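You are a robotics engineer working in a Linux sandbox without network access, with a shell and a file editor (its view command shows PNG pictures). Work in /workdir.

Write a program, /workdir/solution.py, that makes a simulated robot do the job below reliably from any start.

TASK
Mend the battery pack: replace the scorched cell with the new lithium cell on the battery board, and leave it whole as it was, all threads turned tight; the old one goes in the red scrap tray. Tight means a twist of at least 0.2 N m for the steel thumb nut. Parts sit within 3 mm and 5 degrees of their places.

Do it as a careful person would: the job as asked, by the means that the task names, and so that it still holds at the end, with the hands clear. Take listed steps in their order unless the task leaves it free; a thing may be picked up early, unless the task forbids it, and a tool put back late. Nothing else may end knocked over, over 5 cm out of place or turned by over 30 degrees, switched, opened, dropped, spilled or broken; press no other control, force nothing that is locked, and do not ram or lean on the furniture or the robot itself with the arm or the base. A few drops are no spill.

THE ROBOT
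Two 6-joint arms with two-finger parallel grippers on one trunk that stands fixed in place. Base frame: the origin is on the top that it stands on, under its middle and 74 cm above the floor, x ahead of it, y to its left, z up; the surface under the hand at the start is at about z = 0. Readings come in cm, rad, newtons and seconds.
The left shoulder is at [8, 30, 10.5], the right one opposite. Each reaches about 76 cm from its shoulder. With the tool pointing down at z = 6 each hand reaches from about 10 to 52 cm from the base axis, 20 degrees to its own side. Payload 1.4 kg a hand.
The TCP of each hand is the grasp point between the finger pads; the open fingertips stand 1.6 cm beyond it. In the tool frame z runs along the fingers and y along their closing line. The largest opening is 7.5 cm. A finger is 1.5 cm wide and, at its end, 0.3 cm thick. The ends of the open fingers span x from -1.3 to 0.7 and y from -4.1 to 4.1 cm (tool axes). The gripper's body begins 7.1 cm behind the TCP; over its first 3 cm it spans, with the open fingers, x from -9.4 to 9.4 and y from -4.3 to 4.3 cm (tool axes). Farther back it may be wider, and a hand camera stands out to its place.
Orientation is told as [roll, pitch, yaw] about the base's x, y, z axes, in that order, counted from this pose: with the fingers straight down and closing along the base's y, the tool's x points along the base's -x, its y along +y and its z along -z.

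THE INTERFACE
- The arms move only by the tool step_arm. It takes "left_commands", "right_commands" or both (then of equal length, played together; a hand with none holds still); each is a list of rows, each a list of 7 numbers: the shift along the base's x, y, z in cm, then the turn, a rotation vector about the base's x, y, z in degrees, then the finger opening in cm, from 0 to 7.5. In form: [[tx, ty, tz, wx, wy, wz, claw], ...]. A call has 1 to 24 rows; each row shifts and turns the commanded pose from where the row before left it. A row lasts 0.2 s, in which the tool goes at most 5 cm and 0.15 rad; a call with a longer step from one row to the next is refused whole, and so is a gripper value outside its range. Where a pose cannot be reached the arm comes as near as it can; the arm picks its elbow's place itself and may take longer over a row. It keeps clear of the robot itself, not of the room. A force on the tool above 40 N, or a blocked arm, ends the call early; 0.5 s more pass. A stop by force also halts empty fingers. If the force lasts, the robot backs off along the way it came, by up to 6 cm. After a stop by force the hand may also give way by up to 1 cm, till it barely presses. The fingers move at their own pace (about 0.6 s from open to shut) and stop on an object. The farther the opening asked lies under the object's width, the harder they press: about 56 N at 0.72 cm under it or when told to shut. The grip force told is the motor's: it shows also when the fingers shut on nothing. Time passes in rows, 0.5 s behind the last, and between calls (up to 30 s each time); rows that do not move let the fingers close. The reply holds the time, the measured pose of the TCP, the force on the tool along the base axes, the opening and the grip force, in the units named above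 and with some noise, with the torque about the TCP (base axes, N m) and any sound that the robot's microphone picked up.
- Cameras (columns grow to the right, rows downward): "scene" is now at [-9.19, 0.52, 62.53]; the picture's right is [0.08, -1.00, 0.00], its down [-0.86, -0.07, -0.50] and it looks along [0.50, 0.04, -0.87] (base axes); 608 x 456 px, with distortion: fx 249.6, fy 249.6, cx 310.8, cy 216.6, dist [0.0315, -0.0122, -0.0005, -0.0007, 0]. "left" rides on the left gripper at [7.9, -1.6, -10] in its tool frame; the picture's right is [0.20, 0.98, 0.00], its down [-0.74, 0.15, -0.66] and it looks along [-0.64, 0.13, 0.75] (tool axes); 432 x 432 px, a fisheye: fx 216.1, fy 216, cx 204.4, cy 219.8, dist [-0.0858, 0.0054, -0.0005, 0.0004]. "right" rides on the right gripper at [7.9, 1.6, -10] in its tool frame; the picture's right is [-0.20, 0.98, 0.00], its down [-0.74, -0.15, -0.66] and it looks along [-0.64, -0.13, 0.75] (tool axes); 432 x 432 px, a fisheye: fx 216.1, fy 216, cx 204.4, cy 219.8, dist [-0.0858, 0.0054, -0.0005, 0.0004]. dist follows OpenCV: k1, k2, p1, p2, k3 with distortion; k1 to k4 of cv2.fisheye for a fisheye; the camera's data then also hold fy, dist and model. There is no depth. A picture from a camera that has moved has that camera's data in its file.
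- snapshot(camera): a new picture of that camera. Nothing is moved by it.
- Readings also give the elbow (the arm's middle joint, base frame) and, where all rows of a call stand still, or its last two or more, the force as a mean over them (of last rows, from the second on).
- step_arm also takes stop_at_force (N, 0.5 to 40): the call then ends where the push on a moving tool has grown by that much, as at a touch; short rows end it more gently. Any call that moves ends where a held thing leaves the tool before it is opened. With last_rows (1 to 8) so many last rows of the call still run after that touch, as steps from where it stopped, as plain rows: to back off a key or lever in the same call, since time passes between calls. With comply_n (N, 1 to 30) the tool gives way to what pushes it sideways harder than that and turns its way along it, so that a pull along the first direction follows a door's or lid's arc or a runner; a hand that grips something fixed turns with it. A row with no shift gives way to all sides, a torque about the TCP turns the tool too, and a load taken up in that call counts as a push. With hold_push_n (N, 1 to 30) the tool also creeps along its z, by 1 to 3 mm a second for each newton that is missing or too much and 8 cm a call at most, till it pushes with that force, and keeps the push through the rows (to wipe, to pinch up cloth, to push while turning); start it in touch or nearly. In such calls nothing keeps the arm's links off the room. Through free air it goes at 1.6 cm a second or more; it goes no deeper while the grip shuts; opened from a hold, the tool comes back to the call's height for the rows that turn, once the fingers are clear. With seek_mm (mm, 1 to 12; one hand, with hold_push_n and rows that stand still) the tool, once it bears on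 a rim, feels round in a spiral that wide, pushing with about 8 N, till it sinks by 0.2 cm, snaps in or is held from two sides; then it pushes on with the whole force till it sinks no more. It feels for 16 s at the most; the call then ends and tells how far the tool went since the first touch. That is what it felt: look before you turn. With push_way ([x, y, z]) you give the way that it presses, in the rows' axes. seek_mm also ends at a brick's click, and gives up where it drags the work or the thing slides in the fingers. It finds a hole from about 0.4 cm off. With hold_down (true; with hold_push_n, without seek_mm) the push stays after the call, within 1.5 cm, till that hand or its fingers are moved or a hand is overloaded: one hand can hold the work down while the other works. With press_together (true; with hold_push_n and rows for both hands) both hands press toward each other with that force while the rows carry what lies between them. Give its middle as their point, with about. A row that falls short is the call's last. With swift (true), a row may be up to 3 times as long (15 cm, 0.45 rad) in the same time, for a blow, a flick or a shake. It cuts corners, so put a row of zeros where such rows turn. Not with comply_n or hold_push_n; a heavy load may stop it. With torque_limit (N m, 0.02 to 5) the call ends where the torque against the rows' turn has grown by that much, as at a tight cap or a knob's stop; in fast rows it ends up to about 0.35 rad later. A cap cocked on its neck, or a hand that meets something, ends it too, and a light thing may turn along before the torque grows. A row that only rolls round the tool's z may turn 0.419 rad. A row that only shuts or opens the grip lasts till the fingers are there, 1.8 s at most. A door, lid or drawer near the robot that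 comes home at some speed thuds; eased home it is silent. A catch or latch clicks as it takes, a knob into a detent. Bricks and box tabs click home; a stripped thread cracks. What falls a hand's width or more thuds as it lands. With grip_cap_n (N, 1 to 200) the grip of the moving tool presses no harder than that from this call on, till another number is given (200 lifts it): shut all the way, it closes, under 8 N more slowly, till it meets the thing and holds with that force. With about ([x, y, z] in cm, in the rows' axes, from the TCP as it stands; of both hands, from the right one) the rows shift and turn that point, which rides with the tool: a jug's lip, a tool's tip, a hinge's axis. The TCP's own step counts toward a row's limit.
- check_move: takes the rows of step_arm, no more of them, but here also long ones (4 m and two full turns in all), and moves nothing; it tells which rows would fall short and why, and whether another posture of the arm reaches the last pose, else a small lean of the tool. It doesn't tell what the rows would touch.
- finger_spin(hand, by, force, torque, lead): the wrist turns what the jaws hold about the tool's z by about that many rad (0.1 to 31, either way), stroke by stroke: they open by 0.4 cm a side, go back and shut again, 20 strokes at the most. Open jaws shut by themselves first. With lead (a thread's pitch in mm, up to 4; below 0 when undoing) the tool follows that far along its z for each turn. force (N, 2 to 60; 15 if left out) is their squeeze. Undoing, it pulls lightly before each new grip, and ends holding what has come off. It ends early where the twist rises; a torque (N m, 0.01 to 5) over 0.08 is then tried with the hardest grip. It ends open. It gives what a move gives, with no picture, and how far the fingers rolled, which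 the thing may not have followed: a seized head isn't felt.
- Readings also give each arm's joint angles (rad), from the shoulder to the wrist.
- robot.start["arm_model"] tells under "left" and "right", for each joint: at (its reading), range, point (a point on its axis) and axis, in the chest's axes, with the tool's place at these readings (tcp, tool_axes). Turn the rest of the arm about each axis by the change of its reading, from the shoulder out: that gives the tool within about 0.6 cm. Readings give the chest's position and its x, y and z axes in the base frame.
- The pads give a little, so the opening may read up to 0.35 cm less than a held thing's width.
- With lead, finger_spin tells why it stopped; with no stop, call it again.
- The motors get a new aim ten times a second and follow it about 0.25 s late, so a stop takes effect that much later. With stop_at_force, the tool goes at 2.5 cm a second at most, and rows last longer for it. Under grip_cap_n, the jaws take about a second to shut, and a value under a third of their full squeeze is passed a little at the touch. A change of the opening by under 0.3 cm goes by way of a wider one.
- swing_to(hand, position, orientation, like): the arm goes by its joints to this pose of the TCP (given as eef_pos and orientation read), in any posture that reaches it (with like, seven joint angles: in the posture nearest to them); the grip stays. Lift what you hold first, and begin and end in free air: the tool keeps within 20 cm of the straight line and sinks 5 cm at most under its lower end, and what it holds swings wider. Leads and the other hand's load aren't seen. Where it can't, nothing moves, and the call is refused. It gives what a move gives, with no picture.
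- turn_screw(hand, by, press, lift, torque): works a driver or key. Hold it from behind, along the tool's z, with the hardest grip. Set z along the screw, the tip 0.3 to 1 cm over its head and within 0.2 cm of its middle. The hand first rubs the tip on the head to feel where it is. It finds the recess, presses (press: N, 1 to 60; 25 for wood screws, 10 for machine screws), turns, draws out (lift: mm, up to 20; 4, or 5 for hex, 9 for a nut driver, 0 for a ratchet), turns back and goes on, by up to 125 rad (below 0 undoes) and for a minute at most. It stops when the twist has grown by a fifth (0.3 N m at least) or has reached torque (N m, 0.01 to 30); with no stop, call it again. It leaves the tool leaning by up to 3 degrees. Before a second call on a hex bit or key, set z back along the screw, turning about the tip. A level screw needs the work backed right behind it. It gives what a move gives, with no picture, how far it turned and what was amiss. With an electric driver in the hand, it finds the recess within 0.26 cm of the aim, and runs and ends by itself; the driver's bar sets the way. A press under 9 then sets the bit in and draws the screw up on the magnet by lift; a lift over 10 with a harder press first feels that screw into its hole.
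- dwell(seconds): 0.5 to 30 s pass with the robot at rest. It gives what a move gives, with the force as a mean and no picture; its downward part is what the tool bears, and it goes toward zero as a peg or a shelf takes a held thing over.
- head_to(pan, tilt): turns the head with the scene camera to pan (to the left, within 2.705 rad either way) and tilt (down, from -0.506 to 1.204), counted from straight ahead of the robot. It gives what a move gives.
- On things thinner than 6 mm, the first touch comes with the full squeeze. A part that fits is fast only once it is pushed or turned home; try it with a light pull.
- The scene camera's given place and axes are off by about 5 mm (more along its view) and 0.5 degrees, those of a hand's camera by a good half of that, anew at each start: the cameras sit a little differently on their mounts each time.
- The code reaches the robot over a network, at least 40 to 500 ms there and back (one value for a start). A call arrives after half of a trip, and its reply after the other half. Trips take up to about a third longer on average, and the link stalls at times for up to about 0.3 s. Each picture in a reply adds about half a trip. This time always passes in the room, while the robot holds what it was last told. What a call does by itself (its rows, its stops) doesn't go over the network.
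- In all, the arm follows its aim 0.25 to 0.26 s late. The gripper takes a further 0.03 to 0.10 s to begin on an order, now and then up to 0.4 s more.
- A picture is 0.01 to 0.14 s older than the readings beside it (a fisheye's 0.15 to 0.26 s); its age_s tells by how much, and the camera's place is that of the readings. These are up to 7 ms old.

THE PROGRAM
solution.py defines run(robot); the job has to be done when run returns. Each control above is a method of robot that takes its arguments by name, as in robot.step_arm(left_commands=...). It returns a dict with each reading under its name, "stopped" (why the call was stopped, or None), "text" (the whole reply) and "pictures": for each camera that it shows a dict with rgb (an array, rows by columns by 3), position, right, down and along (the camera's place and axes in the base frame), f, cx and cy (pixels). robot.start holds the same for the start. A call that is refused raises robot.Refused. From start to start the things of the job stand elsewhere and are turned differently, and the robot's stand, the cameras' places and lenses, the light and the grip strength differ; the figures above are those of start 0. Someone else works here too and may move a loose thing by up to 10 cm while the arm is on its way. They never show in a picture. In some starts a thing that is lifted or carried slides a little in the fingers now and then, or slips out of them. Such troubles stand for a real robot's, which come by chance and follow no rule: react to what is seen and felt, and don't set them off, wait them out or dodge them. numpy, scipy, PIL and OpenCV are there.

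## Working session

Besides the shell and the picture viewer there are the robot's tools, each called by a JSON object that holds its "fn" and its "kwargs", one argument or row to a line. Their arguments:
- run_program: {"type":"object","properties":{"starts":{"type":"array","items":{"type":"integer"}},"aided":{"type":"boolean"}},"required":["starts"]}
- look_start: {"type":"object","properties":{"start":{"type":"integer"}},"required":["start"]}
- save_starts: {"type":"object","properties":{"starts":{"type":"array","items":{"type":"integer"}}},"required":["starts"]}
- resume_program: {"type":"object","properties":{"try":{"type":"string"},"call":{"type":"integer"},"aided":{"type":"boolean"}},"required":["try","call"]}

Start 0 reads:
clock: 0.0
left_eef_pos: [39.78, 29.37, 11.73]
left_orientation: [-0.012, 0.006, 0.005]
left_contact_force: [1.1, -0.3, -0.6]
left_moment: [0.02, -0.02, -0.01]
left_gripper_width: 7.51
left_grip_force: 0.0
left_joint angles: [0.01, 0.435, 0.0, 1.325, 1.388, 1.559, 0.016]
left_elbow: [18.94, 29.78, 34.17]
right_eef_pos: [39.74, -29.39, 12.5]
right_orientation: [0.012, 0.012, -0.005]
right_contact_force: [-0.3, -0.1, -0.3]
right_moment: [0.04, -0.01, -0.04]
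right_gripper_width: 7.49
right_grip_force: 0.0
right_joint angles: [0.009, 0.442, 0.0, 1.285, 1.426, 1.559, 0.016]
right_elbow: [19.47, -29.82, 34.21]
chest position: [0.0, -0.01, 10.5]
chest axes: [[1.0, 0.0, 0.0], [0.0, 1.0, 0.0], [0.0, 0.0, 1.0]]
head pan, tilt: [0.077, 1.051]
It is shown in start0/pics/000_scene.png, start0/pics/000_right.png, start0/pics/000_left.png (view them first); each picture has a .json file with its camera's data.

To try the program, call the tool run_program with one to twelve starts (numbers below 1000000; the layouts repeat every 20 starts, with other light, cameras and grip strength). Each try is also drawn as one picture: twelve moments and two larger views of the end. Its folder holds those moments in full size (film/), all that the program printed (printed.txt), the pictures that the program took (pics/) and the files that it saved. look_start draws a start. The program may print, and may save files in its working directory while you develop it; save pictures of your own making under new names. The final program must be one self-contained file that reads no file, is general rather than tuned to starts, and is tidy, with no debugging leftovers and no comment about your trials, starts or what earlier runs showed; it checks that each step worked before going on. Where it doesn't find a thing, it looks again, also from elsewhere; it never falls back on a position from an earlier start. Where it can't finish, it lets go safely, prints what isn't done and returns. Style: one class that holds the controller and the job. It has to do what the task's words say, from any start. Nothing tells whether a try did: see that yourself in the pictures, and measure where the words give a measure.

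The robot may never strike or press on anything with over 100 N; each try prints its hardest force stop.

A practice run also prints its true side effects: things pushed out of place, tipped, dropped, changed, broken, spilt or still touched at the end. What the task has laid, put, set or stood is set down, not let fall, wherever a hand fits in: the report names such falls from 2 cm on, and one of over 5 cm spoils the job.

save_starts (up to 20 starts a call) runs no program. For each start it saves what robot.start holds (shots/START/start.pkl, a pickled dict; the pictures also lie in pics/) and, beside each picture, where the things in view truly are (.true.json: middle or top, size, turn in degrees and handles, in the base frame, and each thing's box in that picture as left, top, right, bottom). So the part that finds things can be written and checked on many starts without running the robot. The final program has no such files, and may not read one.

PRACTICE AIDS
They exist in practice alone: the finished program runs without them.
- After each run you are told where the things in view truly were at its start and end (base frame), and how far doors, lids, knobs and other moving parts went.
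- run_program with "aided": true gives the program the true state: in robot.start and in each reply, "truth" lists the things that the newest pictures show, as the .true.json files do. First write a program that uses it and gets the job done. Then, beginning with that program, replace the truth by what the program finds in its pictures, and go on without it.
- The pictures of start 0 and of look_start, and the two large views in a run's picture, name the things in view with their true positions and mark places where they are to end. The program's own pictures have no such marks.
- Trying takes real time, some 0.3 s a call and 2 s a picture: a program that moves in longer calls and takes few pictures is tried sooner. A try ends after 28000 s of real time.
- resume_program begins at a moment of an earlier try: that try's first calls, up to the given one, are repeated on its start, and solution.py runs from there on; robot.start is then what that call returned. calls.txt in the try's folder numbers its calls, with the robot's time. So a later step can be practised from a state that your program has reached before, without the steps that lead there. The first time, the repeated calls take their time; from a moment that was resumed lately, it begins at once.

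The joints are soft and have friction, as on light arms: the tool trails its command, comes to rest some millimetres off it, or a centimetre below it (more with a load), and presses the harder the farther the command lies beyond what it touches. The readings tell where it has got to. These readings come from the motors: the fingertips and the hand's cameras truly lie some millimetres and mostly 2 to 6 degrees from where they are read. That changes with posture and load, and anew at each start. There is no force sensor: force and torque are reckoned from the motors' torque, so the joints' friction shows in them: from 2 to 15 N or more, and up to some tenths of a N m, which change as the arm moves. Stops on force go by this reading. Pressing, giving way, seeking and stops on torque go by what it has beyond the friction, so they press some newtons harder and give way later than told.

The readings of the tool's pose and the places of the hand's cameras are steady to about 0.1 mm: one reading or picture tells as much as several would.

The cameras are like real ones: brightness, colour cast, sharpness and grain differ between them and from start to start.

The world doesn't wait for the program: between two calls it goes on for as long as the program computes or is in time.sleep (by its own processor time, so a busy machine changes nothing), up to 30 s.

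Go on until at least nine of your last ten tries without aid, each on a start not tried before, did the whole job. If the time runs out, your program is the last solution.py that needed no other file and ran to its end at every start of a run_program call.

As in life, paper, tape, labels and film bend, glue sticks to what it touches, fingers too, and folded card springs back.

```bash
cd /workdir; ls -laR . | head -50; cat start0/pics/*.json; nproc; free -g; python3 -V
```

```text
.:
total 16
drwxr-xr-x  4 agent agent 4096 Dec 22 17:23 .
drwxr-xr-x 22 root  root  4096 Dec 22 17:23 ..
drwxr-xr-x  2 agent agent 4096 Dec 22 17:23 pics
drwxr-xr-x  3 agent agent 4096 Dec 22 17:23 start0

./pics:
total 8
drwxr-xr-x 2 agent agent 4096 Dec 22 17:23 .
drwxr-xr-x 4 agent agent 4096 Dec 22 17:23 ..

./start0:
total 12
drwxr-xr-x 3 agent agent 4096 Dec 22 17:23 .
drwxr-xr-x 4 agent agent 4096 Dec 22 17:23 ..
drwxr-xr-x 2 agent agent 4096 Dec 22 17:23 pics

./start0/pics:
total 772
drwxr-xr-x 2 agent agent   4096 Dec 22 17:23 .
drwxr-xr-x 3 agent agent   4096 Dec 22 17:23 ..
-rw-r--r-- 1 agent agent    272 Jan  1  1970 000_left.json
-rw-r--r-- 1 agent agent 217619 Jan  1  1970 000_left.png
-rw-r--r-- 1 agent agent    270 Jan  1  1970 000_right.json
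-rw-r--r-- 1 agent agent 204148 Jan  1  1970 000_right.png
-rw-r--r-- 1 agent agent    272 Jan  1  1970 000_scene.json
-rw-r--r-- 1 agent agent 342060 Jan  1  1970 000_scene.png
{"position": [31.97, 27.82, 21.64], "right": [-0.2071, 0.9782, -0.0115], "down": [0.7413, 0.1647, 0.6506], "along": [0.6384, 0.1263, -0.7593], "f": 216.1, "cx": 204.4, "cy": 219.8, "fy": 216.0, "dist": [-0.0858, 0.0054, -0.0005, 0.0004], "model": "fisheye", "age_s": 0.19}{"position": [32.04, -27.89, 22.6], "right": [0.2088, 0.978, 0.0093], "down": [0.7449, -0.1653, 0.6464], "along": [0.6336, -0.128, -0.763], "f": 216.1, "cx": 204.4, "cy": 219.8, "fy": 216.0, "dist": [-0.0858, 0.0054, -0.0005, 0.0004], "model": "fisheye", "age_s": 0.191}{"position": [-9.19, 0.52, 62.53], "right": [0.0768, -0.997, 0.0], "down": [-0.8648, -0.0666, -0.4977], "along": [0.4962, 0.0382, -0.8674], "f": 249.6, "cx": 310.8, "cy": 216.6, "fy": 249.6, "dist": [0.0315, -0.0122, -0.0005, -0.0007, 0], "model": "radial", "age_s": 0.04}2
               total        used        free      shared  buff/cache   available
Mem:               3           0           3           0           0           3
Swap:              0           0           0
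Python 3.13.15
```

View /workdir/start0/pics/000_scene.png

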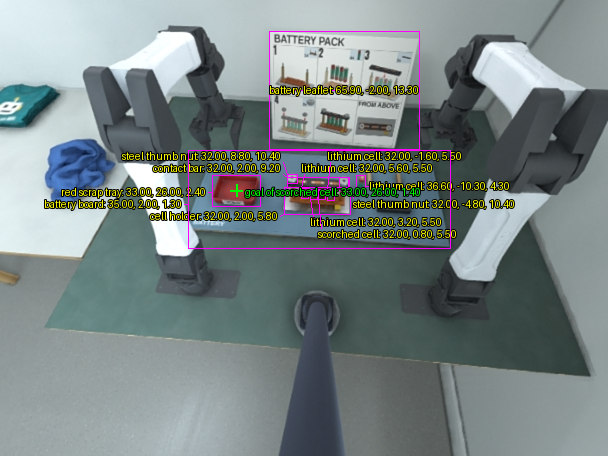

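View /workdir/start0/pics/000_right.png

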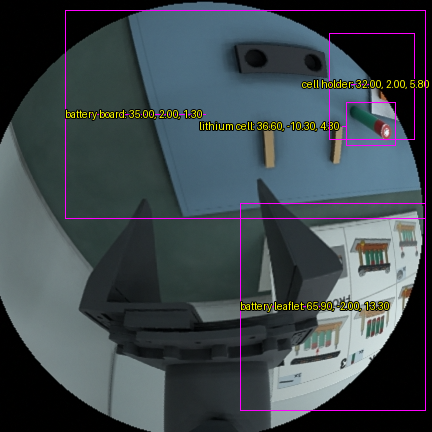

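View /workdir/start0/pics/000_left.png

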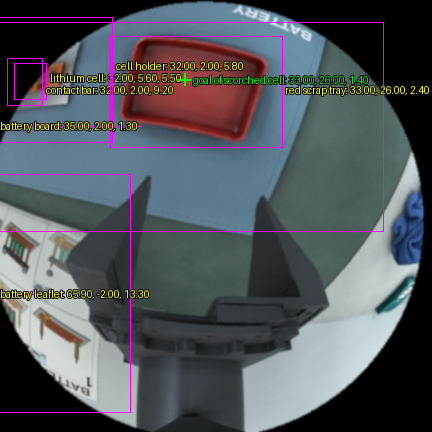

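{"fn": "save_starts", "kwargs": {
  "starts": [0,1,2,3,4,5,6,7,8,9,10,11,12,13,14,15,16,17,18,19]
}}

```text
shots/0: start.pkl, pics/000_scene.true.json, pics/000_right.true.json, pics/000_left.true.json
shots/1: start.pkl, pics/000_scene.true.json, pics/000_right.true.json, pics/000_left.true.json
shots/2: start.pkl, pics/000_scene.true.json, pics/000_right.true.json, pics/000_left.true.json
shots/3: start.pkl, pics/000_scene.true.json, pics/000_right.true.json, pics/000_left.true.json
shots/4: start.pkl, pics/000_scene.true.json, pics/000_right.true.json, pics/000_left.true.json
shots/5: start.pkl, pics/000_scene.true.json, pics/000_right.true.json, pics/000_left.true.json
shots/6: start.pkl, pics/000_scene.true.json, pics/000_right.true.json, pics/000_left.true.json
shots/7: start.pkl, pics/000_scene.true.json, pics/000_right.true.json, pics/000_left.true.json
shots/8: start.pkl, pics/000_scene.true.json, pics/000_right.true.json, pics/000_left.true.json
shots/9: start.pkl, pics/000_scene.true.json, pics/000_right.true.json, pics/000_left.true.json
shots/10: start.pkl, pics/000_scene.true.json, pics/000_right.true.json, pics/000_left.true.json
shots/11: start.pkl, pics/000_scene.true.json, pics/000_right.true.json, pics/000_left.true.json
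shots/12: start.pkl, pics/000_scene.true.json, pics/000_right.true.json, pics/000_left.true.json
shots/13: start.pkl, pics/000_scene.true.json, pics/000_right.true.json, pics/000_left.true.json
shots/14: start.pkl, pics/000_scene.true.json, pics/000_right.true.json, pics/000_left.true.json
shots/15: start.pkl, pics/000_scene.true.json, pics/000_right.true.json, pics/000_left.true.json
shots/16: start.pkl, pics/000_scene.true.json, pics/000_right.true.json, pics/000_left.true.json
shots/17: start.pkl, pics/000_scene.true.json, pics/000_right.true.json, pics/000_left.true.json
shots/18: start.pkl, pics/000_scene.true.json, pics/000_right.true.json, pics/000_left.true.json
shots/19: start.pkl, pics/000_scene.true.json, pics/000_right.true.json, pics/000_left.true.json
```

```bash
cd /workdir; ls -R shots | head -30; cat shots/0/pics/*scene.true.json; python3 -c "
import pickle
d=pickle.load(open('shots/0/start.pkl','rb'))
for k,v in d.items():
    if k=='pictures':
        for c,p in v.items(): print(c,{a:(b if a!='rgb' else b.shape) for a,b in p.items()})
    else: print(k,v)
"; pip list 2>/dev/null
```

```text
shots:
0
1
10
11
12
13
14
15
16
17
18
19
2
3
4
5
6
7
8
9

shots/0:
pics
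start.pkl

shots/0/pics:
000_left.json
000_left.png
000_left.true.json
{"time_s": 0.0, "things": [{"name": "lithium cell", "centre": [32.0, 5.6, 5.5], "size": [1.8, 1.8, 6.5], "yaw": -90.0, "tilt": 0, "foot_top_z": [2.2, 8.7], "box": [301, 188, 308, 198]}, {"name": "lithium cell", "centre": [32.0, 3.2, 5.5], "size": [1.8, 1.8, 6.5], "yaw": -90.0, "tilt": 180, "foot_top_z": [2.2, 8.7], "box": [310, 189, 317, 199]}, {"name": "lithium cell", "centre": [36.6, -10.3, 4.3], "size": [1.8, 1.8, 6.5], "yaw": -96.0, "tilt": 0, "foot_top_z": [1.0, 7.5], "box": [356, 175, 365, 193]}, {"name": "lithium cell", "centre": [32.0, -1.6, 5.5], "size": [1.8, 1.8, 6.5], "yaw": -90.0, "tilt": 180, "foot_top_z": [2.2, 8.7], "box": [327, 189, 334, 200]}, {"name": "contact bar", "centre": [32.0, 2.0, 9.2], "size": [16.4, 2.6, 1.0], "yaw": -90.0, "tilt": 0, "foot_top_z": [8.7, 9.7], "box": [287, 177, 348, 190]}, {"name": "steel thumb nut", "centre": [32.0, 8.8, 10.4], "size": [2.7, 2.7, 1.4], "yaw": -90.0, "tilt": 0, "foot_top_z": [9.7, 11.1], "box": [287, 174, 297, 183]}, {"name": "steel thumb nut", "centre": [32.0, -4.8, 10.4], "size": [2.7, 2.7, 1.4], "yaw": -90.0, "tilt": 0, "foot_top_z": [9.7, 11.1], "box": [339, 177, 349, 187]}, {"name": "scorched cell", "centre": [32.0, 0.8, 5.5], "size": [1.8, 1.8, 6.5], "yaw": -90.0, "tilt": 0, "foot_top_z": [2.2, 8.7], "box": [318, 189, 325, 199]}, {"name": "scrap", "top": [33.0, 26.0, 1.4], "size": [11.4, 8.4], "yaw": -90.0}, {"name": "red scrap tray", "centre": [33.0, 26.0, 2.4], "size": [12.0, 9.0, 2.8], "yaw": -90.0, "tilt": 0, "foot_top_z": [1.0, 3.8], "box": [212, 175, 260, 206]}, {"name": "cell holder", "centre": [32.0, 2.0, 5.8], "size": [19.0, 8.4, 9.5], "yaw": -90.0, "tilt": 0, "foot_top_z": [1.0, 10.5], "box": [284, 187, 350, 214]}, {"name":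 "battery board", "centre": [35.0, 2.0, 1.3], "size": [72.0, 30.0, 2.6], "yaw": -90.0, "tilt": 0, "foot_top_z": [0.0, 2.6], "box": [188, 150, 450, 248]}, {"name": "battery leaflet", "centre": [65.9, -2.0, 13.3], "size": [42.0, 19.3, 26.5], "yaw": -92.0, "tilt": 0, "foot_top_z": [0.0, 26.5], "box": [269, 31, 419, 149]}]}stopped None
text clock: 0.0
left_eef_pos: [39.78, 29.37, 11.73]
left_orientation: [-0.012, 0.006, 0.005]
left_contact_force: [1.1, -0.3, -0.6]
left_moment: [0.02, -0.02, -0.01]
left_gripper_width: 7.51
left_grip_force: 0.0
left_joint angles: [0.01, 0.435, 0.0, 1.325, 1.388, 1.559, 0.016]
left_elbow: [18.94, 29.78, 34.17]
right_eef_pos: [39.74, -29.39, 12.5]
right_orientation: [0.012, 0.012, -0.005]
right_contact_force: [-0.3, -0.1, -0.3]
right_moment: [0.04, -0.01, -0.04]
right_gripper_width: 7.49
right_grip_force: 0.0
right_joint angles: [0.009, 0.442, 0.0, 1.285, 1.426, 1.559, 0.016]
right_elbow: [19.47, -29.82, 34.21]
chest position: [0.0, -0.01, 10.5]
chest axes: [[1.0, 0.0, 0.0], [0.0, 1.0, 0.0], [0.0, 0.0, 1.0]]
head pan, tilt: [0.077, 1.051]
clock 0.0
left_eef_pos [39.78, 29.37, 11.73]
left_orientation [-0.012, 0.006, 0.005]
left_contact_force [1.1, -0.3, -0.6]
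left_moment [0.02, -0.02, -0.01]
left_gripper_width 7.51
left_grip_force 0.0
left_joint angles [0.01, 0.435, 0.0, 1.325, 1.388, 1.559, 0.016]
left_elbow [18.94, 29.78, 34.17]
right_eef_pos [39.74, -29.39, 12.5]
right_orientation [0.012, 0.012, -0.005]
right_contact_force [-0.3, -0.1, -0.3]
right_moment [0.04, -0.01, -0.04]
right_gripper_width 7.49
right_grip_force 0.0
right_joint angles [0.009, 0.442, 0.0, 1.285, 1.426, 1.559, 0.016]
right_elbow [19.47, -29.82, 34.21]
chest position [0.0, -0.01, 10.5]
chest axes [[1.0, 0.0, 0.0], [0.0, 1.0, 0.0], [0.0, 0.0, 1.0]]
head pan, tilt [0.077, 1.051]
scene {'position': array([-9.19,  0.52, 62.53]), 'right': array([ 0.0768, -0.997 ,  0.    ]), 'down': array([-0.8648, -0.0666, -0.4977]), 'along': array([ 0.4962,  0.0382, -0.8674]), 'f': 249.6, 'cx': 310.8, 'cy': 216.6, 'fy': 249.6, 'dist': array([ 0.0315, -0.0122, -0.0005, -0.0007,  0.    ]), 'model': 'radial', 'age_s': 0.04, 'rgb': (456, 608, 3)}
right {'position': array([ 32.04, -27.89,  22.6 ]), 'right': array([0.2088, 0.978 , 0.0093]), 'down': array([ 0.7449, -0.1653,  0.6464]), 'along': array([ 0.6336, -0.128 , -0.763 ]), 'f': 216.1, 'cx': 204.4, 'cy': 219.8, 'fy': 216.0, 'dist': array([-0.0858,  0.0054, -0.0005,  0.0004]), 'model': 'fisheye', 'age_s': 0.191, 'rgb': (432, 432, 3)}
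left {'position': array([31.97, 27.82, 21.64]), 'right': array([-0.2071,  0.9782, -0.0115]), 'down': array([0.7413, 0.1647, 0.6506]), 'along': array([ 0.6384,  0.1263, -0.7593]), 'f': 216.1, 'cx': 204.4, 'cy': 219.8, 'fy': 216.0, 'dist': array([-0.0858,  0.0054, -0.0005,  0.0004]), 'model': 'fisheye', 'age_s': 0.19, 'rgb': (432, 432, 3)}
arm_model {'left': {'at': [0.0103, 0.43529, 0.0, 1.32436, 1.38736, 1.55875, 0.01501], 'range': [[-2.58309, 3.01942], [-1.53589, 2.05949], [0.0, 0.0], [0.03491, 3.05433], [-1.53589, 1.53589], [0.03491, 3.10669], [-2.05949, 2.05949]], 'point': [[6.0, 30.0, -4.09], [8.0, 29.98, 0.0], [8.0, 29.98, 0.0], [19.13, 29.86, 23.94], [44.32, 29.6, 25.24], [48.23, 29.56, 17.82], [44.26, 29.56, 14.31]], 'axis': [[0.0, 0.0, -1.0], [0.0104, 0.9999, 0.0], [0.0, 0.0, 0.0], [0.0104, 0.9999, 0.0], [0.0104, 0.9999, 0.0], [0.9999, -0.0104, -0.0053], [0.0054, 0.012, 0.9999]], 'slides': [False, False, False, False, False, False, False], 'tcp': [39.79, 29.38, 1.23], 'tool_axes': [[-1.0, -0.0046, 0.0055], [-0.0046, 0.9999, -0.012], [-0.0054, -0.012, -0.9999]]}, 'right': {'at': [0.00942, 0.44192, 0.0, 1.28509, 1.42611, 1.55806, 0.01518], 'range': [[-2.58309, 3.01942], [-1.53589, 2.05949], [0.0, 0.0], [0.03491, 3.05433], [-1.53589, 1.53589], [0.03491, 3.10669], [-2.05949, 2.05949]], 'point': [[6.0, -30.0, -4.09], [8.0, -29.98, 0.0], [8.0, -29.98, 0.0], [19.29, -29.87, 23.87], [44.42, -29.63, 25.99], [48.29, -29.6, 18.54], [44.3, -29.59, 15.06]], 'axis': [[0.0, 0.0, 1.0], [-0.0094, 1.0, 0.0], [0.0, 0.0, 0.0], [-0.0094, 1.0, 0.0], [-0.0094, 1.0, 0.0], [-0.9999, -0.0094, 0.0113], [-0.0114, 0.0126, -0.9999]], 'slides': [False, False, False, False, False, False, False], 'tcp': [39.75, -29.4, 2.01], 'tool_axes': [[-0.9999, 0.0057, 0.0115], [0.0058, 0.9999, 0.0125], [-0.0114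, 0.0126, -0.9999]]}}
```

```bash
cd /workdir; python3 -c "
import json
for s in range(20):
    d=json.load(open(f'shots/{s}/pics/000_scene.true.json'))
    print('---',s)
    for t in d['things']:
        print('  ',t['name'],t.get('centre',t.get('top')),t['size'],t['yaw'],t.get('tilt'))
"; python3 -c "import cv2,scipy,numpy;print(cv2.__version__,scipy.__version__,numpy.__version__)"; python3 -c "import torch"; python3 -c "import matplotlib"; python3 -c "import sklearn"; which gcc g++ cc
```

```text
--- 0
   lithium cell [32.0, 5.6, 5.5] [1.8, 1.8, 6.5] -90.0 0
   lithium cell [32.0, 3.2, 5.5] [1.8, 1.8, 6.5] -90.0 180
   lithium cell [36.6, -10.3, 4.3] [1.8, 1.8, 6.5] -96.0 0
   lithium cell [32.0, -1.6, 5.5] [1.8, 1.8, 6.5] -90.0 180
   contact bar [32.0, 2.0, 9.2] [16.4, 2.6, 1.0] -90.0 0
   steel thumb nut [32.0, 8.8, 10.4] [2.7, 2.7, 1.4] -90.0 0
   steel thumb nut [32.0, -4.8, 10.4] [2.7, 2.7, 1.4] -90.0 0
   scorched cell [32.0, 0.8, 5.5] [1.8, 1.8, 6.5] -90.0 0
   scrap [33.0, 26.0, 1.4] [11.4, 8.4] -90.0 None
   red scrap tray [33.0, 26.0, 2.4] [12.0, 9.0, 2.8] -90.0 0
   cell holder [32.0, 2.0, 5.8] [19.0, 8.4, 9.5] -90.0 0
   battery board [35.0, 2.0, 1.3] [72.0, 30.0, 2.6] -90.0 0
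   battery leaflet [65.9, -2.0, 13.3] [42.0, 19.3, 26.5] -92.0 0
--- 1
   lithium cell [27.0, 0.6, 5.5] [1.8, 1.8, 6.5] -90.0 0
   lithium cell [27.0, -1.8, 5.5] [1.8, 1.8, 6.5] -90.0 180
   lithium cell [36.7, -17.0, 4.3] [1.8, 1.8, 6.5] 28.0 0
   lithium cell [27.0, -6.6, 5.5] [1.8, 1.8, 6.5] -90.0 180
   contact bar [27.0, -3.0, 9.2] [16.4, 2.6, 1.0] -90.0 0
   steel thumb nut [27.0, 3.8, 10.4] [2.7, 2.7, 1.4] -90.0 0
   steel thumb nut [27.0, -9.8, 10.4] [2.7, 2.7, 1.4] -90.0 0
   scorched cell [27.0, -4.2, 5.5] [1.8, 1.8, 6.5] -90.0 0
   scrap [28.0, 21.0, 1.4] [11.4, 8.4] -90.0 None
   red scrap tray [28.0, 21.0, 2.4] [12.0, 9.0, 2.8] -90.0 0
   battery board [30.0, -3.0, 1.3] [72.0, 30.0, 2.6] -90.0 0
   cell holder [27.0, -3.0, 5.8] [19.0, 8.4, 9.5] -90.0 0
   battery leaflet [60.0, -2.9, 13.3] [42.0, 19.3, 26.5] -92.0 0
4.12.0 1.16.1 2.3.5Traceback (most recent call last):
  File "<string>", line 7, in <module>
    print('  ',t['name'],t.get('centre',t.get('top')),t['size'],t['yaw'],t.get('tilt'))
                                                      ~^^^^^^^^
KeyError: 'size'
Traceback (most recent call last):
  File "<string>", line 1, in <module>
    import torch
ModuleNotFoundError: No module named 'torch'
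Traceback (most recent call last):
  File "<string>", line 1, in <module>
    import matplotlib
ModuleNotFoundError: No module named 'matplotlib'
Traceback (most recent call last):
  File "<string>", line 1, in <module>
    import sklearn
ModuleNotFoundError: No module named 'sklearn'
which: no gcc in (/usr/local/sbin:/usr/local/bin:/usr/sbin:/usr/bin:/sbin:/bin)
which: no g++ in (/usr/local/sbin:/usr/local/bin:/usr/sbin:/usr/bin:/sbin:/bin)
which: no cc in (/usr/local/sbin:/usr/local/bin:/usr/sbin:/usr/bin:/sbin:/bin)
```

```bash
cd /workdir; mkdir -p v; python3 -c "
import pickle,numpy as np,cv2
ims=[]
for s in range(20):
    d=pickle.load(open(f'shots/{s}/start.pkl','rb'))
    im=d['pictures']['scene']['rgb'][:,:,::-1]
    c=cv2.resize(im[20:290,130:490],None,fx=1.1,fy=1.1,interpolation=cv2.INTER_CUBIC).copy()
    cv2.putText(c,str(s),(5,20),0,0.7,(0,255,255),2)
    ims.append(c)
cv2.imwrite('v/all.png',np.vstack([np.hstack(ims[i*4:i*4+4]) for i in range(5)]))
d=pickle.load(open(f'shots/0/start.pkl','rb'))
im=d['pictures']['scene']['rgb'][:,:,::-1]
cv2.imwrite('v/s0.png',cv2.resize(im[20:260,180:460],None,fx=5,fy=5,interpolation=cv2.INTER_CUBIC))
"
```

```text
(no output)
```

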